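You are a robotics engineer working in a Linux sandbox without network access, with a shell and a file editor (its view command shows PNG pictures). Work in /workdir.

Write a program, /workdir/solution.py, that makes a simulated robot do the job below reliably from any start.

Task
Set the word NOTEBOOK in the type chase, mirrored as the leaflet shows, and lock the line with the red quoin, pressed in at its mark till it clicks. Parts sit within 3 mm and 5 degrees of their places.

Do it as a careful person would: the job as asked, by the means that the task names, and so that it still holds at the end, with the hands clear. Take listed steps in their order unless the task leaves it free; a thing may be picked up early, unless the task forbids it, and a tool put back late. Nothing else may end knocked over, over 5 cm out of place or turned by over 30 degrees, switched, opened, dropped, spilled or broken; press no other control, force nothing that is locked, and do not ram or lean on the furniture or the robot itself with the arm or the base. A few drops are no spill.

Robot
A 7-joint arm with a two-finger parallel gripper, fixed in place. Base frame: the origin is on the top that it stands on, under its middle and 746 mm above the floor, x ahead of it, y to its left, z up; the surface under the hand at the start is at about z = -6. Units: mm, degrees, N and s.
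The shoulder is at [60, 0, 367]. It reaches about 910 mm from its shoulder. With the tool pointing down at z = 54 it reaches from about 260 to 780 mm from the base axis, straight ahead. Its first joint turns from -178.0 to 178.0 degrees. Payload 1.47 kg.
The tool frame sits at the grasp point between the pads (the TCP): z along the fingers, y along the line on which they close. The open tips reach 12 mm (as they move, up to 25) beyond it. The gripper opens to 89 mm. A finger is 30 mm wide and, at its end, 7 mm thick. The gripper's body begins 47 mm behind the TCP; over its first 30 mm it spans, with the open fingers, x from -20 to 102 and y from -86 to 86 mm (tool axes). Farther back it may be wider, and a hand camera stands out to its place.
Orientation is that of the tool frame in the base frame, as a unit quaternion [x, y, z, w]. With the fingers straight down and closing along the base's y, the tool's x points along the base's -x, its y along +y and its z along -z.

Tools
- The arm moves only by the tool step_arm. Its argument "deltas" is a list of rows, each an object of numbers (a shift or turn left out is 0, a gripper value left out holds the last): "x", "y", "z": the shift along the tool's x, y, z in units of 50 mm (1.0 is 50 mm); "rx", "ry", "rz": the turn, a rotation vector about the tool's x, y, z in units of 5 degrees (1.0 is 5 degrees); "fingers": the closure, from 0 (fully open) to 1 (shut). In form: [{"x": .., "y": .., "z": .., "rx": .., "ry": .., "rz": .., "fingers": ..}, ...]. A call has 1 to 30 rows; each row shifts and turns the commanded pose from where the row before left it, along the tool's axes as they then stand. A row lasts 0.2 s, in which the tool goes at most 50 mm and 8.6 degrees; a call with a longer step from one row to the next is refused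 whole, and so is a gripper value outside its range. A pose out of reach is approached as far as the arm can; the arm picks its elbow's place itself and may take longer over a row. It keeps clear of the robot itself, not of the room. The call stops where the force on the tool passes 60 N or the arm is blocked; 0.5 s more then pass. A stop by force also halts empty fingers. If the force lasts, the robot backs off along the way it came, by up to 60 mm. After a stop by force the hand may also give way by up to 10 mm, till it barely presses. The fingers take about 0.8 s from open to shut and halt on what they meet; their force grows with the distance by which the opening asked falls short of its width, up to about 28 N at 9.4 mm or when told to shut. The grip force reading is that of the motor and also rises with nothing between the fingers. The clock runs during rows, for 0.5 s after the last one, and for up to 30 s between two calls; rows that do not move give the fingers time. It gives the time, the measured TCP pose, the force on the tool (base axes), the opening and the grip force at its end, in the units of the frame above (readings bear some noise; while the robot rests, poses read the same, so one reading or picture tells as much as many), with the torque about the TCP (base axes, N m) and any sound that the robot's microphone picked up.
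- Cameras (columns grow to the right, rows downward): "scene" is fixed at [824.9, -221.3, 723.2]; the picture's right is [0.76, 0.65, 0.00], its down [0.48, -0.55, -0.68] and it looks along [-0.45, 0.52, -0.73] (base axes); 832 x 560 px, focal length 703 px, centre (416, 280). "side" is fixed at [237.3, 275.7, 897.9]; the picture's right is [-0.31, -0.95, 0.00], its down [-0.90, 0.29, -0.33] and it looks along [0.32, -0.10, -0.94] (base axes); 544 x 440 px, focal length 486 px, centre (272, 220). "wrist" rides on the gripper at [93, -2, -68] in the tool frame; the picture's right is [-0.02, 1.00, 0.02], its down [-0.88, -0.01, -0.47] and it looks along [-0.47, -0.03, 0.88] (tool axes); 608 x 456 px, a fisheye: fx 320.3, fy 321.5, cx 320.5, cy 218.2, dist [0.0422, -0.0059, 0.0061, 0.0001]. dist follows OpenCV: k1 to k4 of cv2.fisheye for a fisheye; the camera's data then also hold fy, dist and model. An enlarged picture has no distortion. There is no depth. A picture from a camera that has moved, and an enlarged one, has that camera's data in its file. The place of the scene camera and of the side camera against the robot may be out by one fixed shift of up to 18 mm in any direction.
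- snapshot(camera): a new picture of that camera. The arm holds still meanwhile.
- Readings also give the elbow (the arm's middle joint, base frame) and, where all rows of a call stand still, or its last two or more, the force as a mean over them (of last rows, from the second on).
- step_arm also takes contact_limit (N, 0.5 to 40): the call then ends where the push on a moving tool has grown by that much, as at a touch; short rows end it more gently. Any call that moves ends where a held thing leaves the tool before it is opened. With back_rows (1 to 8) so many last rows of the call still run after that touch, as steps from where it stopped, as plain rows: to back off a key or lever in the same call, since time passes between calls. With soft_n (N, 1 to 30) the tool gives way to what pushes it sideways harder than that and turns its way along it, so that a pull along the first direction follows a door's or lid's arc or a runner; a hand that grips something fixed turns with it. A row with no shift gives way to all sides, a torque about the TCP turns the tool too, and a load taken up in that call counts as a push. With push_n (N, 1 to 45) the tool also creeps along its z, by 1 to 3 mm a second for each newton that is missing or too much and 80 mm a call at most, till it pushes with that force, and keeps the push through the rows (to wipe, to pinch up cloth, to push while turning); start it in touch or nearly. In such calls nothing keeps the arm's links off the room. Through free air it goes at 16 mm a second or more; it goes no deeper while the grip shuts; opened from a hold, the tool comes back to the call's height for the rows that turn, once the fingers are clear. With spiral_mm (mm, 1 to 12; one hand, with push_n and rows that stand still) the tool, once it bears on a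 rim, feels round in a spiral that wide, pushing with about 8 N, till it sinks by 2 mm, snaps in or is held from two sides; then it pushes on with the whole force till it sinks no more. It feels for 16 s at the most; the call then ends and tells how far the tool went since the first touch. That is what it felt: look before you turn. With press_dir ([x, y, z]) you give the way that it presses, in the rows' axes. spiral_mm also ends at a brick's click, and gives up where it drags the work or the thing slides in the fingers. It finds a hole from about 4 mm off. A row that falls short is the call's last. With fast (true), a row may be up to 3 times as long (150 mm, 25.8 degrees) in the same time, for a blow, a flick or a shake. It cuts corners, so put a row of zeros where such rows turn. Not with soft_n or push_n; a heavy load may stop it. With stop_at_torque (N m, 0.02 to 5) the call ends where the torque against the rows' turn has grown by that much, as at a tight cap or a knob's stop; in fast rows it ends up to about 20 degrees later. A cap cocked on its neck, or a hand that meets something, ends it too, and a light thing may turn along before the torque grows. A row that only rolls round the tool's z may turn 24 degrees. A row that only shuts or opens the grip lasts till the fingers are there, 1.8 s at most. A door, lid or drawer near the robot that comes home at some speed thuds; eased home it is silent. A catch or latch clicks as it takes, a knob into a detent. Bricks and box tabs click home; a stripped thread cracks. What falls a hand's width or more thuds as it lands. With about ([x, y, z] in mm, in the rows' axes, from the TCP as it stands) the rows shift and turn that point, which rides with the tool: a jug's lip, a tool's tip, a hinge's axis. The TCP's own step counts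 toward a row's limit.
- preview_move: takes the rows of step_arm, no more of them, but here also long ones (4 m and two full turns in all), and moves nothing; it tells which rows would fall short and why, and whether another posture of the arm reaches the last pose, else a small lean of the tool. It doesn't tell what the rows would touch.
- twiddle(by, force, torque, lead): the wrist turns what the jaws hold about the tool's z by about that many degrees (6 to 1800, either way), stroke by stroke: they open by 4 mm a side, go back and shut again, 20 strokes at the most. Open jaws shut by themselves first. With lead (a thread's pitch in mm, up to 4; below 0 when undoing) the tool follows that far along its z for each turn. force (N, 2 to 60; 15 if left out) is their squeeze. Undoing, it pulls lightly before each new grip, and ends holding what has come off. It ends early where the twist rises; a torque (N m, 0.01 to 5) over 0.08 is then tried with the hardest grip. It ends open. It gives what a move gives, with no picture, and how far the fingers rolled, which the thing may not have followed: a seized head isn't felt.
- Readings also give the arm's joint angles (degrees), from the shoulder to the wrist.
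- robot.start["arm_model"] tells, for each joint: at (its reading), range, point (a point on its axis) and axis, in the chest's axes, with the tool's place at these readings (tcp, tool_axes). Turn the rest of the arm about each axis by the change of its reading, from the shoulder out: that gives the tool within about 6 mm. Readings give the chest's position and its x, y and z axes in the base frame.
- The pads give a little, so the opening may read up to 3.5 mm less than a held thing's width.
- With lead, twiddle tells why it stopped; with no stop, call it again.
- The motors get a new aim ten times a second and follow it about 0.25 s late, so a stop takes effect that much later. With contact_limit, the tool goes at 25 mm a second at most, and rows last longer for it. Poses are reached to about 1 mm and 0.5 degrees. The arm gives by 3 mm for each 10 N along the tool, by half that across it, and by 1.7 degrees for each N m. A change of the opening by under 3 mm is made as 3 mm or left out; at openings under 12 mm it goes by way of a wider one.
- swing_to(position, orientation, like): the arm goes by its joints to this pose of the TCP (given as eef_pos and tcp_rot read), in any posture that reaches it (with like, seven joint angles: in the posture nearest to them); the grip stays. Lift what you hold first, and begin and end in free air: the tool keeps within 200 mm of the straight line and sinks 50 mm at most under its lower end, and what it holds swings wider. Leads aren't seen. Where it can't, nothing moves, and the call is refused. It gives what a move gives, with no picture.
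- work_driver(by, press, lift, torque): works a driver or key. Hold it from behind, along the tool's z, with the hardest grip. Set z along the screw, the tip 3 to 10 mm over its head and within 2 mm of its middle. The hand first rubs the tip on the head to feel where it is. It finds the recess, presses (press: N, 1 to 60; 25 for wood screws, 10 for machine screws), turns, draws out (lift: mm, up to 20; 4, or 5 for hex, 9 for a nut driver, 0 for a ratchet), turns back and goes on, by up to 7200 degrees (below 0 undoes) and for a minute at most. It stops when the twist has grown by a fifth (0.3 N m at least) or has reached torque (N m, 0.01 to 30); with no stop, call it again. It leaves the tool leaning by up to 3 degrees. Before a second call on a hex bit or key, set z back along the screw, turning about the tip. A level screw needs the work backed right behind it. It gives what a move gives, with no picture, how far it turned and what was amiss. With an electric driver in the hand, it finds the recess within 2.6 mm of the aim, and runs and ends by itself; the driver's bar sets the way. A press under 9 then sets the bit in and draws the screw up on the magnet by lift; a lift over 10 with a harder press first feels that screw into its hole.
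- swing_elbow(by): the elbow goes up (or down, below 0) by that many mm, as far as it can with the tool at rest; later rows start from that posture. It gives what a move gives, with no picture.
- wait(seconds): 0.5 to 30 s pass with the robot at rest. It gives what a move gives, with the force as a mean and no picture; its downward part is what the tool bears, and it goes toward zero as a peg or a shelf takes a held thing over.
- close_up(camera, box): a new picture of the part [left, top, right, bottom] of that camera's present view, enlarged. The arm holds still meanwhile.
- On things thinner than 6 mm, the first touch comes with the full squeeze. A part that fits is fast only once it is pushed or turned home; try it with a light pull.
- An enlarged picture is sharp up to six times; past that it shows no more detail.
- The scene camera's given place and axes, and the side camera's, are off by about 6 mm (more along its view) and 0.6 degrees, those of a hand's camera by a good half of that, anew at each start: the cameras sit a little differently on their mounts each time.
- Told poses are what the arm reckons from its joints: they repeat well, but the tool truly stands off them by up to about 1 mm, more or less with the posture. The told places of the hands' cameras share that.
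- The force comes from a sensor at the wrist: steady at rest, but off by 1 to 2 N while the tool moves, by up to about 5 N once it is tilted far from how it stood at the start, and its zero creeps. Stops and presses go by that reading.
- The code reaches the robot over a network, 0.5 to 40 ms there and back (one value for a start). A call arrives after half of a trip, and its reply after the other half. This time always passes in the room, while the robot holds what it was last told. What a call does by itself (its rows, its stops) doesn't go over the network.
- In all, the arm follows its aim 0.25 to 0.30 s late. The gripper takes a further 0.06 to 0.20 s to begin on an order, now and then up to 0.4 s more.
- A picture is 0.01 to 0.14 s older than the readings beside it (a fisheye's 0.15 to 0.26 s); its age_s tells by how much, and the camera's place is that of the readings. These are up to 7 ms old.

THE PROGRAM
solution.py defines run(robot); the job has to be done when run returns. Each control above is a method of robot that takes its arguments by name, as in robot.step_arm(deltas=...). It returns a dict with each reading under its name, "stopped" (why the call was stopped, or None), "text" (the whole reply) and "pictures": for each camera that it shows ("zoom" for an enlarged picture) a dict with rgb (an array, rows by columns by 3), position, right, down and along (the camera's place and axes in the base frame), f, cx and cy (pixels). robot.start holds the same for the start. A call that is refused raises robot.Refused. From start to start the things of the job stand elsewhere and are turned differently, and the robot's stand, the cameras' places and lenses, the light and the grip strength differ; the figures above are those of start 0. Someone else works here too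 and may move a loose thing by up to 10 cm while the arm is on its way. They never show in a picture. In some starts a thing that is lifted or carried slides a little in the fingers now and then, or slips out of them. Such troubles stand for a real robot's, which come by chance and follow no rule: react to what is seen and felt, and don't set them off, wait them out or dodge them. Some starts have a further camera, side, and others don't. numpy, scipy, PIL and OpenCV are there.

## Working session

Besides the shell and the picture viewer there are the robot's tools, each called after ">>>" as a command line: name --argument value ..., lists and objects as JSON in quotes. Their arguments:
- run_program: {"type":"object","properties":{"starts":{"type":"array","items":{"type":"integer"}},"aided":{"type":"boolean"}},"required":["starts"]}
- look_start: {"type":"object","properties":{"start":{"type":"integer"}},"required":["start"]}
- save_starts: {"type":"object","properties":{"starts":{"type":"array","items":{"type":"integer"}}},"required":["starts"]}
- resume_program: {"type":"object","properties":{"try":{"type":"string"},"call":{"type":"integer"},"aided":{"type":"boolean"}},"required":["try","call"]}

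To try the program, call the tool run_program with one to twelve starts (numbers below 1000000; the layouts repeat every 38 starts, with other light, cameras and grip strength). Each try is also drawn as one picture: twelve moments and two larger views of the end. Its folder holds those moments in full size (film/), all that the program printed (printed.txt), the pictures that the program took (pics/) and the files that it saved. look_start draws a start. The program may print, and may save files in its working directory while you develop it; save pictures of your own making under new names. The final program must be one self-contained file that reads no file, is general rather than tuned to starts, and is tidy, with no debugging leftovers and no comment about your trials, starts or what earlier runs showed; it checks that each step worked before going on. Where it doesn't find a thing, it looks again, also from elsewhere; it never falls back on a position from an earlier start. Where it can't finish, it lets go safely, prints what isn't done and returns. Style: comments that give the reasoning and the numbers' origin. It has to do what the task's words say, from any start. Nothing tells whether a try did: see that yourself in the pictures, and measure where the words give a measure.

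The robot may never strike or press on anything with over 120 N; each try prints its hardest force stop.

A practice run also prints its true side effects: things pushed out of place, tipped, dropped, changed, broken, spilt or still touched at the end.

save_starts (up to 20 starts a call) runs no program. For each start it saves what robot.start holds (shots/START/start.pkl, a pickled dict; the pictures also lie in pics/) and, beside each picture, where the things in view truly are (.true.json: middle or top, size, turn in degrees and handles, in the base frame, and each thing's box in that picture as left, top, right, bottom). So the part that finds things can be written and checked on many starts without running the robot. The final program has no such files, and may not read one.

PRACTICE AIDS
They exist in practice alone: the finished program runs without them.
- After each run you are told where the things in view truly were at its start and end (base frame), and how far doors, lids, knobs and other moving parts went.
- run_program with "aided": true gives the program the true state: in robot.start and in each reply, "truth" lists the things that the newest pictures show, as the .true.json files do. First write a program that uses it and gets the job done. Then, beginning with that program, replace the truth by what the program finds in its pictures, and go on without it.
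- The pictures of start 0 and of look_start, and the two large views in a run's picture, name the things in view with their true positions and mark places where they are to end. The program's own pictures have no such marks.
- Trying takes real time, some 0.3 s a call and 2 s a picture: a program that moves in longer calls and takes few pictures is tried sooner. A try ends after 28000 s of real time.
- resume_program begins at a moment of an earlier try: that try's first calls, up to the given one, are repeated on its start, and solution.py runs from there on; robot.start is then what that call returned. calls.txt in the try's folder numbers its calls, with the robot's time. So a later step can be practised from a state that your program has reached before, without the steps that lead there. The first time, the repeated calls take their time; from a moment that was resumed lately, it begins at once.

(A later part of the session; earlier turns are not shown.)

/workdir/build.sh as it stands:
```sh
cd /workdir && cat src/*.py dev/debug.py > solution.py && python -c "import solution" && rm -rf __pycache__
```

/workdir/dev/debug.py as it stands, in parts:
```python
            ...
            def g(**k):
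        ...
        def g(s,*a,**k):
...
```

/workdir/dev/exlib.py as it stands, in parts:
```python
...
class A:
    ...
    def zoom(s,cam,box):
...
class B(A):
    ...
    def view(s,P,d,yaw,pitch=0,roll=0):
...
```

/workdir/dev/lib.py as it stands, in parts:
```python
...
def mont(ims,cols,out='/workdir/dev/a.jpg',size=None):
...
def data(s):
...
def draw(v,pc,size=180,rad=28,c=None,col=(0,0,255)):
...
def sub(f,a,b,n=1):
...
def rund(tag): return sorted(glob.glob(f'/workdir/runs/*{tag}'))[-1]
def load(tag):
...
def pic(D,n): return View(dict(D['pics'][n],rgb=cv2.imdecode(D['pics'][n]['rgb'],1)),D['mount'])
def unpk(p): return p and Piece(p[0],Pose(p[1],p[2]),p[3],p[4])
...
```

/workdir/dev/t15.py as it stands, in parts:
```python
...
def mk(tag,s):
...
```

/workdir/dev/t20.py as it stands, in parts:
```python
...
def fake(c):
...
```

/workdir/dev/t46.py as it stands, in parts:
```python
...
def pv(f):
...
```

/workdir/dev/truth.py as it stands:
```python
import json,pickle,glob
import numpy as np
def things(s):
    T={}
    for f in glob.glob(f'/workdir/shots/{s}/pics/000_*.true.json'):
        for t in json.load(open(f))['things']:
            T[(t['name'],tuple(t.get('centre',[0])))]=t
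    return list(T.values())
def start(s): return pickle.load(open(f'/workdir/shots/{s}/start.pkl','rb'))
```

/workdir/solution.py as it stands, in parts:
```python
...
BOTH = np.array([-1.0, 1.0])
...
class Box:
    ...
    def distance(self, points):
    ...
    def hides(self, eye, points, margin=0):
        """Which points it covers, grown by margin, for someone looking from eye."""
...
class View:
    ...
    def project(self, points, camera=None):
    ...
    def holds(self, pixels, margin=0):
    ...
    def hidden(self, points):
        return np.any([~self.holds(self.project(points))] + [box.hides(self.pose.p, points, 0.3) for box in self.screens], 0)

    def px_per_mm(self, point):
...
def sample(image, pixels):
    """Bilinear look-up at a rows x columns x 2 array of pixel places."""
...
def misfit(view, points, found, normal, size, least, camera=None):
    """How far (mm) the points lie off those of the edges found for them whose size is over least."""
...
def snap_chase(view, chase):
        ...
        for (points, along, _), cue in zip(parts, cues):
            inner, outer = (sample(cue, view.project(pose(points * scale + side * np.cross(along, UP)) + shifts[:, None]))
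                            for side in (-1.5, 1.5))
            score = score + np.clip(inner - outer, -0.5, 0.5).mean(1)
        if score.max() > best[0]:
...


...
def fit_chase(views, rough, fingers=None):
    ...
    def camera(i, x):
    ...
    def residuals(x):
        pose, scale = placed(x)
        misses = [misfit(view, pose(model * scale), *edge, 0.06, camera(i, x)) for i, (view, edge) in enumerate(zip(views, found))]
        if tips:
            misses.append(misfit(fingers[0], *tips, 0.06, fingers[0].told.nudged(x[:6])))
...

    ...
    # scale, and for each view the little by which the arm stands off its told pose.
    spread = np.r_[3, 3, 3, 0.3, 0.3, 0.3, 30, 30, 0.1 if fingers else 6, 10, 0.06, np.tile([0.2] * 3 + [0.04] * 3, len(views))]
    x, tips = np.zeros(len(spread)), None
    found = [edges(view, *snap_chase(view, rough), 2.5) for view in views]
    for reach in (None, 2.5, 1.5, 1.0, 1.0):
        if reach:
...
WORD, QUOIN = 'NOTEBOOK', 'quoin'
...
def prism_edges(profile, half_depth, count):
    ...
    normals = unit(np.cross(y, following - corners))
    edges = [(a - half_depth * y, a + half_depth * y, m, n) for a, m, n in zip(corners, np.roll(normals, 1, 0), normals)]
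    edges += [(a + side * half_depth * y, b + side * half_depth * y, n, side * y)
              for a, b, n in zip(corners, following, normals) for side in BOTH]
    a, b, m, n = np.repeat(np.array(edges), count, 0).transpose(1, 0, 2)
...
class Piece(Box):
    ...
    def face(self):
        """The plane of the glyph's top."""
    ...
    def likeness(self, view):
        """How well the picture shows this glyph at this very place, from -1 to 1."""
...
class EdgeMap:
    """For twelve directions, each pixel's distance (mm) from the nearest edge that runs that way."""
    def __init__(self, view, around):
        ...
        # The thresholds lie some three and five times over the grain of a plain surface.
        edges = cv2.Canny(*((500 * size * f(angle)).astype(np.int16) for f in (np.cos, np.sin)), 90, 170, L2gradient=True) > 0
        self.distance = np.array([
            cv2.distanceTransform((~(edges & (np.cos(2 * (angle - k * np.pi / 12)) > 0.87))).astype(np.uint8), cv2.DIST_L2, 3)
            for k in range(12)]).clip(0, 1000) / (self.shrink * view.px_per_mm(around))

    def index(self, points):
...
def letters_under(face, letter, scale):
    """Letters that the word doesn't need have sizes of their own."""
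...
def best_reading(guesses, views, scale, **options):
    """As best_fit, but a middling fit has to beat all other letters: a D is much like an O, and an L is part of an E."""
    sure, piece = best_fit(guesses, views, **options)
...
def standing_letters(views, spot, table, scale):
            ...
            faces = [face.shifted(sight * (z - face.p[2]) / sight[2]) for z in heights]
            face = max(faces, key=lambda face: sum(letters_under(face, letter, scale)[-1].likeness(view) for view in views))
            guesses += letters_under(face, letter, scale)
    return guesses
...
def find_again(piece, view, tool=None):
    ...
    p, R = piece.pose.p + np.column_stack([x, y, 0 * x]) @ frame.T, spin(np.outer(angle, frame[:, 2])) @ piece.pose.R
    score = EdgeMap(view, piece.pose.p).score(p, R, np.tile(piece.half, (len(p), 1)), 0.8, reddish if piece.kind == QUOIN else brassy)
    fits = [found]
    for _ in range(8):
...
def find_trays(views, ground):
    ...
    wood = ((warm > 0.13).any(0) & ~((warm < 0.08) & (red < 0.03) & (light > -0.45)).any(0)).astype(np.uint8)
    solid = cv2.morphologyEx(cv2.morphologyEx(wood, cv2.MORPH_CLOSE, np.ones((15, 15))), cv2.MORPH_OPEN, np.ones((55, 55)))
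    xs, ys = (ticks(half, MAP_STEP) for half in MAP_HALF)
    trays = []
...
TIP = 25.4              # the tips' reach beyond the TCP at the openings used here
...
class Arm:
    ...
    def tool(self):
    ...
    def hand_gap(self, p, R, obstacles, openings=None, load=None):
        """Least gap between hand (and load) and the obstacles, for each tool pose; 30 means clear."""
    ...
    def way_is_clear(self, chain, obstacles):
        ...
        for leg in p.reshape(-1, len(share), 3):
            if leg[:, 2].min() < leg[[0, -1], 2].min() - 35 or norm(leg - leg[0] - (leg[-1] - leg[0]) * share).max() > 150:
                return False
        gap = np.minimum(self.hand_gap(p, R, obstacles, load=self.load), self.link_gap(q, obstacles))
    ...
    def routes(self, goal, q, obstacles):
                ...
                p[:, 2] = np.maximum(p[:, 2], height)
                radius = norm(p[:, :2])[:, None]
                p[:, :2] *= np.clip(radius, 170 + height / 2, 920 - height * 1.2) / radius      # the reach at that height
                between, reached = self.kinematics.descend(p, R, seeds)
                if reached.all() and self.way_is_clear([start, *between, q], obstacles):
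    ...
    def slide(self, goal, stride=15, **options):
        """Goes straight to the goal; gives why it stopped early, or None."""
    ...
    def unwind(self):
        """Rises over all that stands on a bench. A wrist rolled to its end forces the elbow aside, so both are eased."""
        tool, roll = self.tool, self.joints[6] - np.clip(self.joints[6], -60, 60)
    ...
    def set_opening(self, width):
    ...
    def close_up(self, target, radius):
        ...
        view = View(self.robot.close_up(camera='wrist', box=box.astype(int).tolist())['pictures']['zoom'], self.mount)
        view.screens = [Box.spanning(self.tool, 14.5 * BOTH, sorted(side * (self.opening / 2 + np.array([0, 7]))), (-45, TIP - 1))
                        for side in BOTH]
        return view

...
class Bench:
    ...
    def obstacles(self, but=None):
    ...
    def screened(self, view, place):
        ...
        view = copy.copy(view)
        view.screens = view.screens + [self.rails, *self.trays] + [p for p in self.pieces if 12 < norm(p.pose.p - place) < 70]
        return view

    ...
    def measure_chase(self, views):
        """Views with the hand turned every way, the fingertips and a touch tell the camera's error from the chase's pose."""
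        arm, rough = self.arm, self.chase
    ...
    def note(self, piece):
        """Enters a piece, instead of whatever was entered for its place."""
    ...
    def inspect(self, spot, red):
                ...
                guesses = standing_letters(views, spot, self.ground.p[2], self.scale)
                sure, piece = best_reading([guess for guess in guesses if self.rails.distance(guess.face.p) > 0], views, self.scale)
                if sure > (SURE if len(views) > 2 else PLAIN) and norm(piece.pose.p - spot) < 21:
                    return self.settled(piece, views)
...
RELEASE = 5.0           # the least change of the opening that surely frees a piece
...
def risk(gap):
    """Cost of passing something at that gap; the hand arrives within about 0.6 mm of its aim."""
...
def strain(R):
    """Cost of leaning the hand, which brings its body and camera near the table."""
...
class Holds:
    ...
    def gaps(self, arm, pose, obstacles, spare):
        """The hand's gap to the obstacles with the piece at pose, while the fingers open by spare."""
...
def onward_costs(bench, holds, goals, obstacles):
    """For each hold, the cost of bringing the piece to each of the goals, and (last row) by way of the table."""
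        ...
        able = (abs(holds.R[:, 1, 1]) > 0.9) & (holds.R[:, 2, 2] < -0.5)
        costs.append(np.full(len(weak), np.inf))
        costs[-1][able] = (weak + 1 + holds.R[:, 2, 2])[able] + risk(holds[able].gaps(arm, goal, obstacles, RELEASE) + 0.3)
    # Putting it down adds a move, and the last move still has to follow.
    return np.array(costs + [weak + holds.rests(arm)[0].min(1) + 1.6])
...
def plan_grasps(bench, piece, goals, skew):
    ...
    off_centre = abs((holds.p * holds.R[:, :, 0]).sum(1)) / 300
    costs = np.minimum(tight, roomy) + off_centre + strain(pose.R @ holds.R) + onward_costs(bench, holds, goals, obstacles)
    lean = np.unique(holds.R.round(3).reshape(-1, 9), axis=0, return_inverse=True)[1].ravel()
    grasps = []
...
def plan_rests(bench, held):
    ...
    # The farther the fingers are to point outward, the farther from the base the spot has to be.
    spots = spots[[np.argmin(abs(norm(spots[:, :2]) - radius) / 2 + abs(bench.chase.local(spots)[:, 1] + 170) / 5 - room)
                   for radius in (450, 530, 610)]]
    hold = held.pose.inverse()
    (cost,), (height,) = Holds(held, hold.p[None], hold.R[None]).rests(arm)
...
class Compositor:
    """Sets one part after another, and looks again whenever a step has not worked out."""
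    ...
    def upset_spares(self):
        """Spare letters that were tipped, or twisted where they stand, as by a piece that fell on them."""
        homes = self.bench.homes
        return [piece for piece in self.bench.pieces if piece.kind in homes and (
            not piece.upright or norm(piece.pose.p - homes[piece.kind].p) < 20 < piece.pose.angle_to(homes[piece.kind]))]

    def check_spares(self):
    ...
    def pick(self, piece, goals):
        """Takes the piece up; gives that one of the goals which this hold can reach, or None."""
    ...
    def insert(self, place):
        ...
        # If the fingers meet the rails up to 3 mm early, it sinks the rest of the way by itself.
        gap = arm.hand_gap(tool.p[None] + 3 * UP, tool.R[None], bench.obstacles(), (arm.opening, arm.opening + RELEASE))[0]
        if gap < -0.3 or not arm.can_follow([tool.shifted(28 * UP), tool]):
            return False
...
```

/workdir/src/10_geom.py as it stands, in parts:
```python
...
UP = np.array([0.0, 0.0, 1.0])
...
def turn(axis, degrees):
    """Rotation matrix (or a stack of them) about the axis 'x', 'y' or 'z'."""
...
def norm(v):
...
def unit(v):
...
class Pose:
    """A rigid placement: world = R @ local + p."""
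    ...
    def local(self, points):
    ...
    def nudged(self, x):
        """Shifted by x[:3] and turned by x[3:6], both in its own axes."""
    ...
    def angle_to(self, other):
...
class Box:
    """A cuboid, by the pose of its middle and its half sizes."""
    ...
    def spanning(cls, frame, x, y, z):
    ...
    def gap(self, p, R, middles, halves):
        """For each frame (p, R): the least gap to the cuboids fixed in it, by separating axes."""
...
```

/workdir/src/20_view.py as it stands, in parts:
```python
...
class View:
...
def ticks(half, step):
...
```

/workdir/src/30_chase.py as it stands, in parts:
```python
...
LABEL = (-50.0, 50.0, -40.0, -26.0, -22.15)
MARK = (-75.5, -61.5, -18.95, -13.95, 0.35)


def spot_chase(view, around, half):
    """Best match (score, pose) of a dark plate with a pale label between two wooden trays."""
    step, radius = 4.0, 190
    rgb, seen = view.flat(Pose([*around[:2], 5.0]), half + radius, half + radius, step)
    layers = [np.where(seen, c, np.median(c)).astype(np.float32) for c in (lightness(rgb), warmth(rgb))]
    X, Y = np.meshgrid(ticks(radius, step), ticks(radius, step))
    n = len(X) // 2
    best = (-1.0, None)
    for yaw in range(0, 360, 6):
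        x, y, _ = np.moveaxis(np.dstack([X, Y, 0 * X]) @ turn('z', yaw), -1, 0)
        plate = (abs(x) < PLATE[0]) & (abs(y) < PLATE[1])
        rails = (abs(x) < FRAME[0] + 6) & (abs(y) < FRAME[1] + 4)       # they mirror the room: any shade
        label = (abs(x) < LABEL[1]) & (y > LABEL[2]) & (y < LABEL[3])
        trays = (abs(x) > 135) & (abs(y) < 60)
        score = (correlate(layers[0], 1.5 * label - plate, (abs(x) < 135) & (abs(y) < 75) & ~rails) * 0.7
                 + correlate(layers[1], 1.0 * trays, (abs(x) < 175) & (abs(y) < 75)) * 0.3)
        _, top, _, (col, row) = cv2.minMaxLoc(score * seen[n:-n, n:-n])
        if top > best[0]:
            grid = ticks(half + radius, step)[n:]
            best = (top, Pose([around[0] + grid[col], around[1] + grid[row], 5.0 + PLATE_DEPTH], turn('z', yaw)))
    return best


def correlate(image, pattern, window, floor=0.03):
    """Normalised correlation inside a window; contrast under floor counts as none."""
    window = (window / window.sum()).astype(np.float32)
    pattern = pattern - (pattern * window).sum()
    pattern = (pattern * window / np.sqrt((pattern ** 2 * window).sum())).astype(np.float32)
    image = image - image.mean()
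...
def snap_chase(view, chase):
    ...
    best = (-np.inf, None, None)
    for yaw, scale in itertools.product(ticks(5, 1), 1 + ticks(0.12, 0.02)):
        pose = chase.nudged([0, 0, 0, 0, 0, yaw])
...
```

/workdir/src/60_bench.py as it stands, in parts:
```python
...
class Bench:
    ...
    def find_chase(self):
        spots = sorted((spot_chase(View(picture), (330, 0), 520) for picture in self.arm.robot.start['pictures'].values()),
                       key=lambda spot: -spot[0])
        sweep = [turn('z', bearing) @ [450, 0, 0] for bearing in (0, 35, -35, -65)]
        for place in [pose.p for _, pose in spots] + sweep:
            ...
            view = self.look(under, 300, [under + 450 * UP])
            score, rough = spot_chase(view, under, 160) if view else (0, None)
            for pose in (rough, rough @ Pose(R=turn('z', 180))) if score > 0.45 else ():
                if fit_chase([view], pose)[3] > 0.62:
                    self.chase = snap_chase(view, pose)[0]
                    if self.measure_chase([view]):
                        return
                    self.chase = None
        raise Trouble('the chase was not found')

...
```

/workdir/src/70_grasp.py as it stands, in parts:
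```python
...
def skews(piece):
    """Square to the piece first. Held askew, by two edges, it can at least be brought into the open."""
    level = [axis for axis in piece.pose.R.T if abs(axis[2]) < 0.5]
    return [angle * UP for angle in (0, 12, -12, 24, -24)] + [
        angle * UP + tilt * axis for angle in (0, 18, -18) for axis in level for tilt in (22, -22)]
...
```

View /workdir/dev/a.jpg

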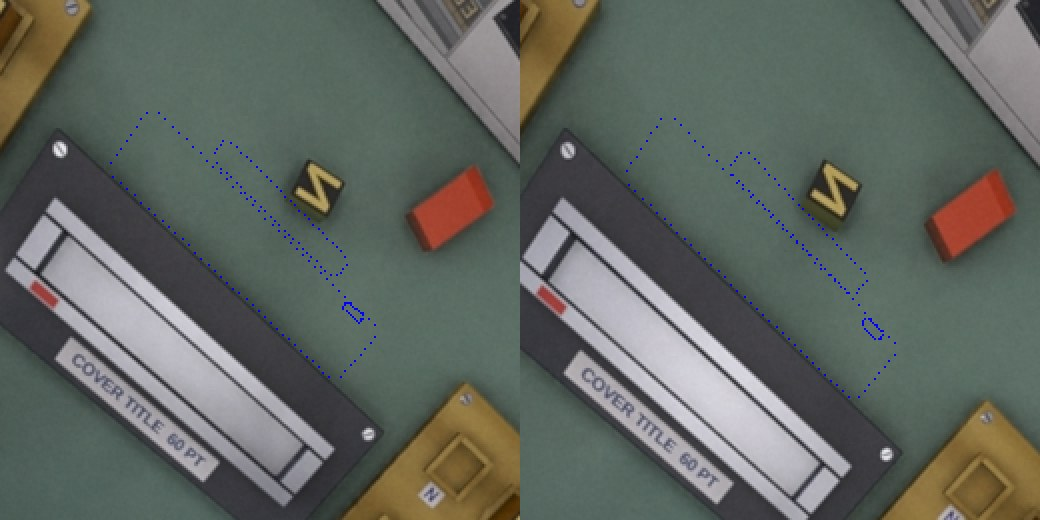

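```bash
cd /workdir/dev; cat > e6.py <<'E'
from lib import *
s=open('/workdir/src/30_chase.py').read()
a=s.index('def spot_chase'); b=s.index('def correlate')
s=s[:a]+'''def spot_chase(view, around, half):
    """Matches (score, pose) of a dark plate with a pale label between two wooden trays, best first."""
    step, radius = 4.0, 190
    X, Y = np.meshgrid(ticks(radius, step), ticks(radius, step))
    n, matches = len(X) // 2, []
    for size in (0.92, 1.0, 1.1):
        rgb, seen = view.flat(Pose([*around[:2], 12.0]), (half + radius) * size, (half + radius) * size, step * size)
        light, warm = (np.where(seen, c, np.median(c)).astype(np.float32) for c in (lightness(rgb), warmth(rgb)))
        grid = ticks(half + radius, step)[n:] * size
        for yaw in range(0, 360, 6):
            x, y, _ = np.moveaxis(np.dstack([X, Y, 0 * X]) @ turn('z', yaw), -1, 0)
            plate = (abs(x) < PLATE[0]) & (abs(y) < PLATE[1])
            rails = (abs(x) < FRAME[0] + 6) & (abs(y) < FRAME[1] + 4)       # they mirror the room: any shade
            label = (abs(x) < LABEL[1]) & (y > LABEL[2]) & (y < LABEL[3])
            trays = (abs(x) > 135) & (abs(y) < 60)
            score = (correlate(light, 1.5 * label - plate, (abs(x) < 135) & (abs(y) < 75) & ~rails) * 0.7
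                     + correlate(warm, 1.0 * trays, (abs(x) < 175) & (abs(y) < 75)) * 0.3)
            _, top, _, (column, row) = cv2.minMaxLoc(score * seen[n:-n, n:-n])
            # The rails' top is about 27 mm over the base frame's origin.
            matches.append((top, Pose([around[0] + grid[column], around[1] + grid[row], 27], turn('z', yaw))))
    distinct = []
    for score, pose in sorted(matches, key=lambda match: -match[0]):
        if all(norm(pose.p - other.p) > 15 or pose.angle_to(other) > 10 for _, other in distinct):
            distinct.append((score, pose))
    return distinct


'''+s[b:]
open('/workdir/src/30_chase.py','w').write(s)
sub('60','''        spots = sorted((spot_chase(View(picture), (330, 0), 520) for picture in self.arm.robot.start['pictures'].values()),
                       key=lambda spot: -spot[0])
''','''        pictures = self.arm.robot.start['pictures'].values()
        spots = sorted((spot_chase(View(picture), (330, 0), 520)[0] for picture in pictures), key=lambda spot: -spot[0])
''')
sub('60','''            score, rough = spot_chase(view, under, 160) if view else (0, None)
            for pose in (rough, rough @ Pose(R=turn('z', 180))) if score > 0.45 else ():
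                if fit_chase([view], pose)[3] > 0.62:
                    self.chase = snap_chase(view, pose)[0]
                    if self.measure_chase([view]):
                        return
                    self.chase = None
''','''            guesses = [pose.nudged([0, 0, 0, 0, 0, yaw])
                       for _, pose in (spot_chase(view, under, 160)[:3] if view else []) for yaw in (0, 180)]
            supports = [fit_chase([copy.copy(view)], guess)[3] for guess in guesses]
            # The chase taken end for end bears out half of the outlines, anything else a third at most.
            if max(supports, default=0) > 0.62:
                self.chase = snap_chase(view, guesses[np.argmax(supports)])[0]
                if self.measure_chase([view]):
                    return
                self.chase = None
''')
E
python e6.py; cat > t47.py <<'E'
from t46 import *
J=[]
for d in sorted(glob.glob('/workdir/runs/02[0-7]*/data.pkl')):
    D=pickle.load(open(d,'rb')); n=min(D['pics']); J.append((d[14:28],dict(D['pics'][n],rgb=cv2.imdecode(D['pics'][n]['rgb'],1)),Pose(*D['chase']),D['scale']))
for f in sorted(glob.glob('/workdir/runs/027_start3010/pics/*zoom.png'))[:5]: J.append(('3010',pv(f),Pose([446,140,35],turn('z',-2)),1.09))
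R=[]
for tag,j,ch,sc in J:
    v=View(j); t=time.process_time(); M=spot_chase(v,np.r_[v.pose.p[:2],0],160)
    good=lambda p:norm((p.p-ch.p)[:2])<16 and min(p.angle_to(ch),180-p.angle_to(ch))<6
    rank=next((i for i,m in enumerate(M) if good(m[1])),-1); bad=next(m[0] for m in M if norm((m[1].p-ch.p)[:2])>30)
    R.append((round(M[rank][0]-bad,2),tag,rank,round(M[rank][0],2),round(sc,2)))
print(len(R),time.process_time()-t,sorted(R)[:12],[r for r in R if r[2]])
E
python t47.py
```

```text
62 1.0535957000000025 [(0.07, '3010', 0, 0.6, 1.09), (0.16, '3010', 0, 0.62, 1.09), (0.17, '021_start2014/', 0, 0.57, np.float64(1.03)), (0.18, '3010', 0, 0.64, 1.09), (0.2, '020_start2010/', 0, 0.69, np.float64(1.02)), (0.2, '022_start2027/', 0, 0.58, np.float64(1.04)), (0.2, '027_start148/d', 0, 0.68, np.float64(1.01)), (0.21, '020_start2001/', 0, 0.67, np.float64(1.02)), (0.21, '021_start2010/', 0, 0.69, np.float64(1.02)), (0.21, '021_start2027/', 0, 0.58, np.float64(1.04)), (0.21, '022_start2022/', 0, 0.63, np.float64(1.08)), (0.21, '022_start2025/', 0, 0.68, np.float64(1.01))] []
```

```bash
cd /workdir/dev; cat > e7.py <<'E'
from lib import *
sub('30','''            # The rails' top is about 27 mm over the base frame's origin.
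            matches.append((top, Pose([around[0] + grid[column], around[1] + grid[row], 27], turn('z', yaw))))
''','''            place = [around[0] + grid[column], around[1] + grid[row], TABLE_GUESS + size * TABLE_DEPTH]
            matches.append((top, Pose(place, turn('z', yaw))))
''')
sub('30','''        rgb, seen = view.flat(Pose([*around[:2], 12.0]), (half + radius) * size, (half + radius) * size, step * size)
''','''        plane = Pose([*around[:2], TABLE_GUESS + TABLE_DEPTH / 2])
        rgb, seen = view.flat(plane, (half + radius) * size, (half + radius) * size, step * size)
''')
sub('30','''MARK = (-75.5, -61.5, -18.95, -13.95, 0.35)
''','''MARK = (-75.5, -61.5, -18.95, -13.95, 0.35)
TABLE_GUESS = -5.0                      # the table's z within about 10 mm; pictures and a touch tell the rest
''')
sub('30','1 + ticks(0.12, 0.02)','1 + ticks(0.16, 0.02)')
E
python e7.py; cat >> t47.py <<'E'
S=[]
for tag,j,ch,sc in J:
    v=View(j); G=[p.nudged([0,0,0,0,0,y]) for _,p in spot_chase(v,np.r_[v.pose.p[:2],0],160)[:3] for y in (0,180)]
    s=np.array([fit_chase([copy.copy(v)],g)[3] for g in G]); r=snap_chase(v,G[s.argmax()])[0]
    S.append((round(s.max(),2),round(max([0]+[x for x,g in zip(s,G) if g.angle_to(ch)>90]),2),round(norm((r.p-ch.p)[:2])),round(r.p[2]-ch.p[2]),round(r.angle_to(ch))))
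S=np.array(S); print(S.min(0),S.max(0))
E
python t47.py | cut -c1-300; python t45.py 027 | tr '|' '\n' | grep " 199 "; grep -n -B3 "no way to grip" ../runs/027_start3011/log.txt | cut -c1-160 | head -30; grep -A1 "^> pick E" ../runs/027_start3011/log.txt | cut -c1-160
```

```text
Still running in the background as job /tmp/bash_jobs.1000/71b749433efc (pid 9337).
```

```bash
cat /tmp/bash_jobs.1000/71b749433efc/stdout /tmp/bash_jobs.1000/71b749433efc/stderr | cut -c1-250
```

```text
62 1.2490238110000007 [(0.07, '3010', 0, 0.6, 1.09), (0.16, '3010', 0, 0.62, 1.09), (0.17, '021_start2014/', 0, 0.57, np.float64(1.03)), (0.18, '3010', 0, 0.64, 1.09), (0.2, '020_start2010/', 0, 0.69, np.float64(1.02)), (0.2, '022_start2027/', 0, 0.5
[ 0.83  0.25  0.   -4.    0.  ] [1.   0.63 8.   8.   1.  ]
 swin 199 027t3001 240 T z 82 56 len 81 173.1 10 0 
432-< inspect E at [ 5.2 -1.8  4.9] yaw -32.6 tilt 53
433-< survey (['quoin', 'B', 'L', 'K', 'D', 'A', 'P', 'O', 'O', 'N', 'O', 'T', 'E'], [(array([454.5, 329.3, -32.1]), array([ 45.,  45., 260.])), (array([449.7, 
434-> pick E at [ 5.2 -1.8  4.9] yaw -32.6 tilt 53
435:! TROUBLE in pick OutOfReach('no way to grip E')
--
492-< inspect E at [ 5.2 -1.5  5. ] yaw -33.4 tilt 53
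493-< survey (['quoin', 'B', 'L', 'K', 'D', 'A', 'P', 'O', 'O', 'N', 'O', 'T', 'E'], [(array([450.3, 316.8, -32.1]), array([ 45.,  45., 260.])), (array([452.9, 
494-> pick E at [ 5.2 -1.5  5. ] yaw -33.4 tilt 53
495:! TROUBLE in pick OutOfReach('no way to grip E')
> pick E at [-233.9   25.1  -11.5] yaw -6.7 tilt 0
= plan 64 cost 1.95 direct piece in tool [10.  -0.  26.9] area [81.1] open 25.7 lean 0 skew 0 cpu 1.5
--
> pick E at [  -0.8 -171.7  -21.5] yaw -48.4 tilt 0
= plan 96 cost 1.37 direct piece in tool [10.  -0.  26.9] area [81.1] open 31.7 lean 0 skew 0 cpu 1.4
--
> pick E at [ 5.2 -1.8  4.9] yaw -32.6 tilt 53
! TROUBLE in pick OutOfReach('no way to grip E')
--
> pick E at [ 5.2 -1.5  5. ] yaw -33.4 tilt 53
! TROUBLE in pick OutOfReach('no way to grip E')
--
> pick E at [ 5.4 -1.6  4.9] yaw -33.5 tilt 53
= plan 18 cost 3.23 table piece in tool [ 2.   0.  29.9] area [80.4] open 26.4 lean 21 skew 22 cpu 1.4
--
> pick E at [  83.4 -185.   -21.3] yaw -169.4 tilt 0
= plan 94 cost 1.4 direct piece in tool [10.   0.  26.9] area [81.1] open 31.7 lean 0 skew 0 cpu 1.2
```

```bash
cd /workdir/dev; python - <<'E'
from lib import *
sub('60','''            # The chase taken end for end bears out half of the outlines, anything else a third at most.
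            if max(supports, default=0) > 0.62:''','''            if max(supports, default=0) > 0.7:      # taken end for end, the chase bears out about half''')
E
cat > t48.py <<'E'
from t20 import *
c,b,D=mk('027_start3011',3011); fake(c)
E=[e for e in D['ev'] if e[1][0]=='E' and 0.4<e[1][2][2,2]<0.8][0]; p=unpk(E[1]); print(b.chase.local(p.pose.p),b.chase.R.T@p.pose.R)
line=c.line()[:3]
for pcs in (line,line[:2]):
    b.pieces=pcs+[p]
    print([ (round(G[0].cost,1) if G else None) for G in (plan_grasps(b,p,[],s) for s in skews(p))])
log=open(rund('027_start3011')+'/log.txt').read().split('\n')
ns=[int(x) for l in log[415:432] for x in re.findall(r'#(\d+) pic',l)][-3:]
mont([draw(pic(D,n),p,300,36) for n in ns+[E[0]]],4)
E
python t48.py; python -c "import mujoco" 
```

```text
[ 5.37 -1.56  4.9 ] [[ 0.65  0.76 -0.05]
 [-0.43  0.42  0.8 ]
 [ 0.62 -0.5   0.6 ]]
[None, None, None, None, None, np.float64(3.3), np.float64(7.9), np.float64(3.3), None, np.float64(3.4), None]
[None, None, None, None, None, np.float64(3.3), np.float64(7.6), np.float64(3.3), np.float64(8.2), np.float64(3.4), None]
```

View /workdir/dev/a.jpg

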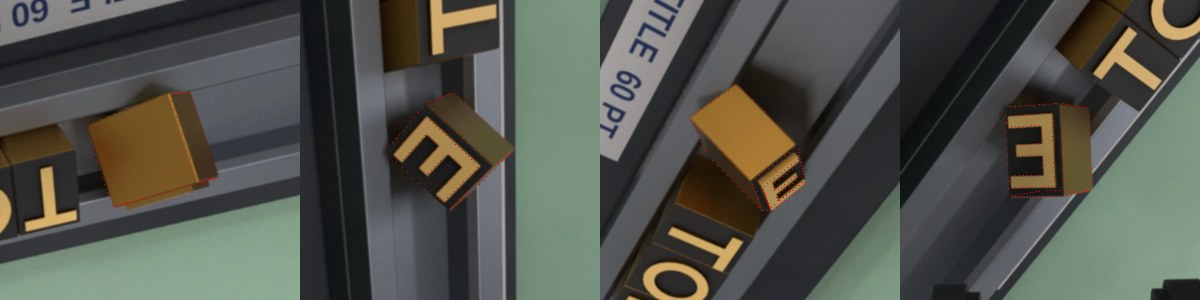

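```bash
cd /workdir/dev; python - <<'E'
from lib import *
sub('70','''    level = [axis for axis in piece.pose.R.T if abs(axis[2]) < 0.5]
''','''    level = [unit(np.cross(axis, UP)) for axis in piece.pose.R.T if abs(axis[2]) < 0.8]
''')
E
python t48.py | sed 's/np.float64//g'; cat > t49.py <<'E'
from t20 import *
import io
c,b,D=mk('027_start3011',3011); fake(c); line=c.line(); rng=np.random.default_rng(1); s=b.scale
b.hover_upright(b.chase([0,0,70])); r0=c.arm.reading
walls=[Box.spanning(b.chase,(-90,90),sorted(sg*np.array([11*s,20*s])),(-40,0)) for sg in (1,-1)]+[Box.spanning(b.chase,(-90,90),(-20,20),(-40,-11*s))]
bad=0
for i in range(30):
    n=rng.integers(1,9); k=PARTS[n]; R=Rotation.random(random_state=i).as_matrix()
    if i%2: R=b.chase.R@turn('y',rng.uniform(0,360))@turn('z',90*rng.integers(4))@turn('x',90*rng.integers(4))@turn('z',rng.normal()*5)
    x0=b.chase.local(line[n-1].pose.p)[0]-rng.uniform(15,30); best=None
    for y in np.arange(-4,4.1,1):
        P=b.chase(np.column_stack([np.full(80,x0),np.full(80,y),np.arange(80)*0.5-6])); p=Piece(k,Pose(),s)
        g=np.min([w.gap(P,np.tile(R,(80,1,1)),np.zeros((1,3)),p.half[None]) for w in walls+line[:n]],0)
        q=P[np.argmax(g>0)]
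        if best is None or q[2]<best[2]: best=q
    p=p.at(Pose(best,R)); b.pieces=line[:n]+[p]; c.arm.reading=r0
    with contextlib.redirect_stdout(io.StringIO()):
        try: g,w=c.approach(p,[]); r=(round(g.cost,1),round(g.square.angle_to(p.pose)))
        except OutOfReach: r='NONE'
    print(k[0],R[2].round(1),round(b.chase.local(best)[2]),r,end=' | ')
E
timeout 550 python t49.py | sed 's/np.float64//g'
```

```text
[ 5.37 -1.56  4.9 ] [[ 0.65  0.76 -0.05]
 [-0.43  0.42  0.8 ]
 [ 0.62 -0.5   0.6 ]]
[None, None, None, None, None, None, (3.1), None, (5.3), (3.6), (6.2), None, (3.0), (3.1), (4.5), (3.7), (6.5), None, (3.1), None, None, (3.5), (6.6)]
[None, None, None, None, None, None, (2.9), (2.8), (5.3), (3.6), (6.2), None, (3.0), (2.9), (4.5), (3.7), (6.4), None, (3.0), (3.0), None, (3.5), (6.6)]
   swing [ 398. -217.   93.] [-33.  16.  -0. 143.  -0.  21.   9.]
B [0.2 0.9 0.3] 4 ((2.8), 0) | O [-0.  -0.6 -0.8] 14 ((5.1), 0) | E [ 0.3 -0.2  1. ] 8 ((2.5), 0) | K [ 0.3 -0.  -1. ] 2 ((5.9), 0) | K [-0.5 -0.5  0.7] 10 ((2.4), 0) | E [-0.9 -0.3 -0. ] -1 ((7.2), 0) | q [0.8 0.6 0.2] 24 ((2.6), 0) | T [ 1.  -0.1  0. ] -2 ((7.4), 22) | O [ 0.4 -0.7  0.7] 7 ((7.1), 22) | q [-0.  -1.  -0.3] 4 ((3.3), 0) | B [-0.9 -0.5  0. ] 20 ((4.8), 0) | O [ 0.1  0.7 -0.7] 6 ((5.2), 0) | B [-0.6 -0.5  0.6] 8 ((5.1), 0) | O [ 0.   0.3 -1. ] 2 ((5.6), 0) | T [ 0.2 -0.1 -1. ] 21 ((5.4), 0) | O [-0.8  0.  -0.5] 3 ((5.2), 0) | O [ 0.   0.7 -0.7] 9 ((4.1), 0) | T [-0.   0.4  0.9] 4 ((2.1), 0) | E [-0.1 -0.1 -1. ] 20 ((5.4), 0) | T [-0.8 -0.6 -0. ] 2 ((5.6), 0) | O [ 0.2 -0.6  0.7] 24 ((2.1), 0) | E [-0.1  0.8  0.6] 16 ((2.1), 0) | B [-0.3 -0.9 -0.3] 8 ((4.0), 0) | T [-0.  -0.3  0.9] 5 ((2.1), 0) | E [-0.7 -0.6 -0.4] 8 ((6.4), 0) | q [ 0.   0.5 -0.8] 10 ((5.1), 0) | q [ 0.6 -0.5 -0.6] 11 ((5.3),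 0) | K [-0.  -0.8 -0.5] 17 ((3.3), 0) | K [ 0.8 -0.4 -0.5] 17 ((4.6), 0) | K [ 0.  -0.9  0.5] 13 ((2.3), 0) | 
```

```bash
cd /workdir/dev; cat > e8.py <<'E'
from lib import *
sub('20','''        return np.any([~self.holds(self.project(points))] + [box.hides(self.pose.p, points, 0.3) for box in self.screens], 0)
''','''        covered = [box.hides(self.pose.p, points, 0.3) for box in self.screens]
        return np.any([~self.holds(self.project(points)), *covered], 0)
''')
sub('30','''            inner, outer = (sample(cue, view.project(pose(points * scale + side * np.cross(along, UP)) + shifts[:, None]))
                            for side in (-1.5, 1.5))
''','''            beside = [pose(points * scale + side * np.cross(along, UP)) for side in (-1.5, 1.5)]
            inner, outer = (sample(cue, view.project(line + shifts[:, None])) for line in beside)
''')
sub('30','''        misses = [misfit(view, pose(model * scale), *edge, 0.06, camera(i, x)) for i, (view, edge) in enumerate(zip(views, found))]
''','''        misses = [misfit(view, pose(model * scale), *found[i], 0.06, camera(i, x)) for i, view in enumerate(views)]
''')
sub('30','''    spread = np.r_[3, 3, 3, 0.3, 0.3, 0.3, 30, 30, 0.1 if fingers else 6, 10, 0.06, np.tile([0.2] * 3 + [0.04] * 3, len(views))]
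''','''    spread = np.r_[3, 3, 3, 0.3, 0.3, 0.3,
                   30, 30, 0.1 if fingers else 6, 10, 0.06,
                   np.tile([0.2] * 3 + [0.04] * 3, len(views))]
''')
sub('40','''    edges = [(a - half_depth * y, a + half_depth * y, m, n) for a, m, n in zip(corners, np.roll(normals, 1, 0), normals)]
''','''    edges = [(a - half_depth * y, a + half_depth * y, m, n)
             for a, m, n in zip(corners, np.roll(normals, 1, 0), normals)]
''')
sub('40','''        edges = cv2.Canny(*((500 * size * f(angle)).astype(np.int16) for f in (np.cos, np.sin)), 90, 170, L2gradient=True) > 0
        self.distance = np.array([
            cv2.distanceTransform((~(edges & (np.cos(2 * (angle - k * np.pi / 12)) > 0.87))).astype(np.uint8), cv2.DIST_L2, 3)
            for k in range(12)]).clip(0, 1000) / (self.shrink * view.px_per_mm(around))
''','''        edges = cv2.Canny(*(np.int16(500 * size * f(angle)) for f in (np.cos, np.sin)), 90, 170, L2gradient=True) > 0
        by_direction = [edges & (np.cos(2 * (angle - k * np.pi / 12)) > 0.87) for k in range(12)]
        pixels = np.array([cv2.distanceTransform(np.uint8(~these), cv2.DIST_L2, 3) for these in by_direction])
        self.distance = pixels.clip(0, 1000) / (self.shrink * view.px_per_mm(around))
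''')
sub('40','''    """As best_fit, but a middling fit has to beat all other letters: a D is much like an O, and an L is part of an E."""''',
'''    """As best_fit, but a middling fit has to beat all other letters: a D is much like an O, an L is part of an E."""''')
sub('40','''            face = max(faces, key=lambda face: sum(letters_under(face, letter, scale)[-1].likeness(view) for view in views))
''','''            face = max(faces, key=lambda face: sum(map(letters_under(face, letter, scale)[-1].likeness, views)))
''')
sub('40','''    score = EdgeMap(view, piece.pose.p).score(p, R, np.tile(piece.half, (len(p), 1)), 0.8, reddish if piece.kind == QUOIN else brassy)
''','''    colour = reddish if piece.kind == QUOIN else brassy
    score = EdgeMap(view, piece.pose.p).score(p, R, np.tile(piece.half, (len(p), 1)), 0.8, colour)
''')
sub('45','''    solid = cv2.morphologyEx(cv2.morphologyEx(wood, cv2.MORPH_CLOSE, np.ones((15, 15))), cv2.MORPH_OPEN, np.ones((55, 55)))
''','''    filled = cv2.morphologyEx(wood, cv2.MORPH_CLOSE, np.ones((15, 15)))
    solid = cv2.morphologyEx(filled, cv2.MORPH_OPEN, np.ones((55, 55)))
''')
sub('50','''            if leg[:, 2].min() < leg[[0, -1], 2].min() - 35 or norm(leg - leg[0] - (leg[-1] - leg[0]) * share).max() > 150:
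''','''            straight = leg[0] + (leg[-1] - leg[0]) * share
            if leg[:, 2].min() < straight[:, 2].min() - 35 or norm(leg - straight).max() > 150:
''')
sub('50','''                radius = norm(p[:, :2])[:, None]
                p[:, :2] *= np.clip(radius, 170 + height / 2, 920 - height * 1.2) / radius      # the reach at that height
''','''                radius, reach = norm(p[:, :2])[:, None], (170 + height / 2, 920 - height * 1.2)
                p[:, :2] *= np.clip(radius, *reach) / radius
''')
sub('50','''"""Rises over all that stands on a bench. A wrist rolled to its end forces the elbow aside, so both are eased."""''',
'''"""Rises over all that is on the bench. A wrist rolled to its end forces the elbow aside: both are eased."""''')
sub('50','''        view.screens = [Box.spanning(self.tool, 14.5 * BOTH, sorted(side * (self.opening / 2 + np.array([0, 7]))), (-45, TIP - 1))
                        for side in BOTH]
''','''        finger = self.opening / 2 + np.array([0, 7])
        view.screens = [Box.spanning(self.tool, 14.5 * BOTH, sorted(side * finger), (-45, TIP - 1)) for side in BOTH]
''')
sub('60','''        view.screens = view.screens + [self.rails, *self.trays] + [p for p in self.pieces if 12 < norm(p.pose.p - place) < 70]
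''','''        neighbours = [piece for piece in self.pieces if 12 < norm(piece.pose.p - place) < 70]
        view.screens = [*view.screens, self.rails, *self.trays, *neighbours]
''')
sub('60','''"""Views with the hand turned every way, the fingertips and a touch tell the camera's error from the chase's pose."""''',
'''"""Tells the camera's error from the chase's pose: by views at many wrist turns, the fingertips, a touch."""''')
sub('60','''                sure, piece = best_reading([guess for guess in guesses if self.rails.distance(guess.face.p) > 0], views, self.scale)
''','''                guesses = [guess for guess in guesses if self.rails.distance(guess.face.p) > 0]
                sure, piece = best_reading(guesses, views, self.scale)
''')
sub('70','''        costs.append(np.full(len(weak), np.inf))
        costs[-1][able] = (weak + 1 + holds.R[:, 2, 2])[able] + risk(holds[able].gaps(arm, goal, obstacles, RELEASE) + 0.3)
''','''        costs.append(np.where(able, weak + 1 + holds.R[:, 2, 2], np.inf))
        costs[-1][able] += risk(holds[able].gaps(arm, goal, obstacles, RELEASE) + 0.3)
''')
sub('70','''    costs = np.minimum(tight, roomy) + off_centre + strain(pose.R @ holds.R) + onward_costs(bench, holds, goals, obstacles)
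''','''    taking = np.minimum(tight, roomy) + off_centre + strain(pose.R @ holds.R)
    costs = taking + onward_costs(bench, holds, goals, obstacles)
''')
sub('70','''    spots = spots[[np.argmin(abs(norm(spots[:, :2]) - radius) / 2 + abs(bench.chase.local(spots)[:, 1] + 170) / 5 - room)
                   for radius in (450, 530, 610)]]
''','''    merit = room - abs(bench.chase.local(spots)[:, 1] + 170) / 5
    spots = spots[[np.argmax(merit - abs(norm(spots[:, :2]) - radius) / 2) for radius in (450, 530, 610)]]
''')
sub('80','''        homes = self.bench.homes
        return [piece for piece in self.bench.pieces if piece.kind in homes and (
            not piece.upright or norm(piece.pose.p - homes[piece.kind].p) < 20 < piece.pose.angle_to(homes[piece.kind]))]
''','''        def upset(piece, home):
            return not piece.upright or (norm(piece.pose.p - home.p) < 20 and piece.pose.angle_to(home) > 20)

        homes = self.bench.homes
        return [piece for piece in self.bench.pieces if piece.kind in homes and upset(piece, homes[piece.kind])]
''')
sub('80','''        gap = arm.hand_gap(tool.p[None] + 3 * UP, tool.R[None], bench.obstacles(), (arm.opening, arm.opening + RELEASE))[0]
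''','''        openings = (arm.opening, arm.opening + RELEASE)
        gap = arm.hand_gap(tool.p[None] + 3 * UP, tool.R[None], bench.obstacles(), openings)[0]
''')
E
python e8.py; cd ..; awk 'length>120{print FILENAME":"FNR": "length}' src/*.py; sh build.sh; cat >> solution.py <<'E'

_pq=Compositor.press_quoin
def _press(s,q):
    _pq(s,q)
    for k in 'DL':
        p=[p for p in s.bench.pieces if p.kind==k][0]
        try: s.pick(p,[])
        except Moved: s.pick([p for p in s.bench.pieces if p.kind==k][0],[])
        a=s.arm; h=a.tool(a.load.pose.p)
        a.slide(Pose(a.aim.p+s.bench.chase.R[:,1]*12+10*UP,a.aim.R@turn('y',-30))); a.set_opening(45); a.load=None
        s.bench.note(p)
Compositor.press_quoin=_press
E
```

```text
src/40_pieces.py:235: 122
```

>>> run_program --starts '[3010,3004,3013]' --aided true

```text
start 3010: the program ran to its end; ended at 792 s after 608 calls; force stops 0; side effects: type l1 tipped; type d1 was pushed out of place; type l1 was pushed out of place; picture: runs/029_start3010/film.png
truly, at the start (base frame, mm): letter n type middle [453.0, 251.0, 11.0], turned 100.0 degrees; letter o type middle [665.0, 195.0, 21.0], turned -2.0 degrees; letter t type middle [712.0, 129.0, 21.0], turned -2.0 degrees; letter e type middle [186.0, 144.0, 21.0], turned -2.0 degrees; letter b type middle [232.0, 177.0, 21.0], turned 132.0 degrees; letter o type middle [728.0, 358.0, 11.0], turned -61.0 degrees; letter o type middle [601.0, 96.0, 21.0], turned -163.0 degrees; letter k type middle [213.0, 83.0, 10.0], turned -31.0 degrees; locking quoin middle [515.0, 291.0, 8.0], turned 73.0 degrees; leaflet middle [467.0, 426.0, 126.0], turned -1.0 degrees; letter d type middle [284.0, 205.0, 20.0], turned -2.0 degrees; letter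 l type middle [282.0, 141.0, 20.0], turned -2.0 degrees; letter a type middle [188.0, 208.0, 21.0], turned -2.0 degrees; letter p type middle [664.0, 131.0, 21.0], turned -2.0 degrees
truly, at the end (base frame, mm): 
Looking again: D is not where it should be.
NOTEBOOK is set and the quoin has clicked home.

start 3004: the program ran to its end; ended at 781 s after 602 calls; force stops 0; side effects: type l1 was pushed out of place; type d1 was pushed out of place; picture: runs/029_start3004/film.png
truly, at the start (base frame, mm): letter n type middle [473.0, -180.0, 5.0], turned -71.0 degrees; letter o type middle [587.0, -302.0, 15.0], turned 106.0 degrees; letter t type middle [444.0, -526.0, 5.0], turned -96.0 degrees; letter e type middle [222.0, -62.0, 15.0], turned -39.0 degrees; letter b type middle [338.0, 8.0, 5.0], turned 2.0 degrees; letter o type middle [657.0, -364.0, 15.0], turned 142.0 degrees; letter o type middle [456.0, -346.0, 7.0], turned 137.0 degrees; letter k type middle [262.0, -72.0, 15.0], turned -52.0 degrees; locking quoin middle [413.0, -133.0, 1.0], turned -33.0 degrees; leaflet middle [615.0, -60.0, 127.0], turned -43.0 degrees; letter d type middle [308.0, -78.0, 15.0], turned -43.0 degrees; letter p type middle [542.0, -385.0, 16.0], turned -43.0 degrees; letter l type middle [264.0, -124.0, 15.0], turned -43.0 degrees; letter a type middle [238.0, -12.0, 14.0], turned -43.0 degrees; stamping foil roll middle [876.0, -278.0, 50.0], turned -55.0 degrees
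truly, at the end (base frame, mm): letter n type middle [438.0, -285.0, 28.0], turned -43.0 degrees; letter o type middle [377.0, -228.0, 28.0], turned 137.0 degrees; letter t type middle [412.0, -261.0, 28.0], turned -43.0 degrees; letter e type middle [402.0, -250.0, 28.0], turned -43.0 degrees; letter b type middle [390.0, -240.0, 28.0], turned -43.0 degrees; letter o type middle [363.0, -215.0, 28.0], turned 137.0 degrees; letter o type middle [425.0, -272.0, 28.0], turned 137.0 degrees; letter k type middle [350.0, -202.0, 28.0], turned -43.0 degrees; locking quoin middle [336.0, -189.0, 34.0], turned 137.0 degrees; leaflet middle [615.0, -60.0, 127.0], turned -43.0 degrees; letter p type middle [542.0, -385.0, 16.0], turned -43.0 degrees; letter a type middle [238.0, -12.0, 14.0], turned -43.0 degrees; letter l type middle [372.0, -480.0, 5.0], turned 120.0 degrees; letter d type middle [470.0, -563.0, 5.0], turned 60.0 degrees
Looking again: L is not where it should be.
NOTEBOOK is set and the quoin has clicked home.

start 3013: the program ran to its end; ended at 987 s after 768 calls; force stops 0; side effects: type d1 tipped; type d1 was pushed out of place; type l1 was pushed out of place; picture: runs/029_start3013/film.png
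truly, at the start (base frame, mm): letter n type middle [649.0, 322.0, 4.0], turned -48.0 degrees; letter o type middle [698.0, 302.0, 4.0], turned 69.0 degrees; letter t type middle [723.0, 219.0, 14.0], turned -95.0 degrees; letter e type middle [245.0, 231.0, 14.0], turned 3.0 degrees; letter b type middle [282.0, 333.0, 1.0], turned 176.0 degrees; letter o type middle [765.0, 377.0, 4.0], turned 128.0 degrees; letter o type middle [624.0, 218.0, 14.0], turned 130.0 degrees; letter k type middle [251.0, 84.0, 4.0], turned -92.0 degrees; locking quoin middle [428.0, 286.0, 1.0], turned 18.0 degrees
truly, at the end (base frame, mm): letter n type middle [542.0, 194.0, 26.0], turned -3.0 degrees; letter o type middle [460.0, 198.0, 26.0], turned 177.0 degrees; letter t type middle [507.0, 196.0, 26.0], turned -3.0 degrees; letter e type middle [492.0, 197.0, 26.0], turned -3.0 degrees; letter b type middle [477.0, 198.0, 26.0], turned -3.0 degrees; letter o type middle [441.0, 198.0, 26.0], turned -3.0 degrees; letter o type middle [524.0, 195.0, 26.0], turned 177.0 degrees; letter k type middle [422.0, 199.0, 26.0], turned -3.0 degrees; locking quoin middle [404.0, 200.0, 33.0], turned 177.0 degrees; letter d type middle [267.0, 232.0, 14.0], turned -72.0 degrees; leaflet middle [511.0, 483.0, 128.0], turned -2.0 degrees; letter p type middle [686.0, 185.0, 14.0], turned -10.0 degrees; letter a type middle [213.0, 271.0, 14.0], turned -3.0 degrees; letter l type middle [606.0, 3.0, 4.0], turned 90.0 degrees
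Looking again: B slipped out of the fingers.
Looking again: B slipped out of the fingers.
Looking again: O slipped out of the fingers.
Looking again: D is not where it should be.
NOTEBOOK is set and the quoin has clicked home.
```

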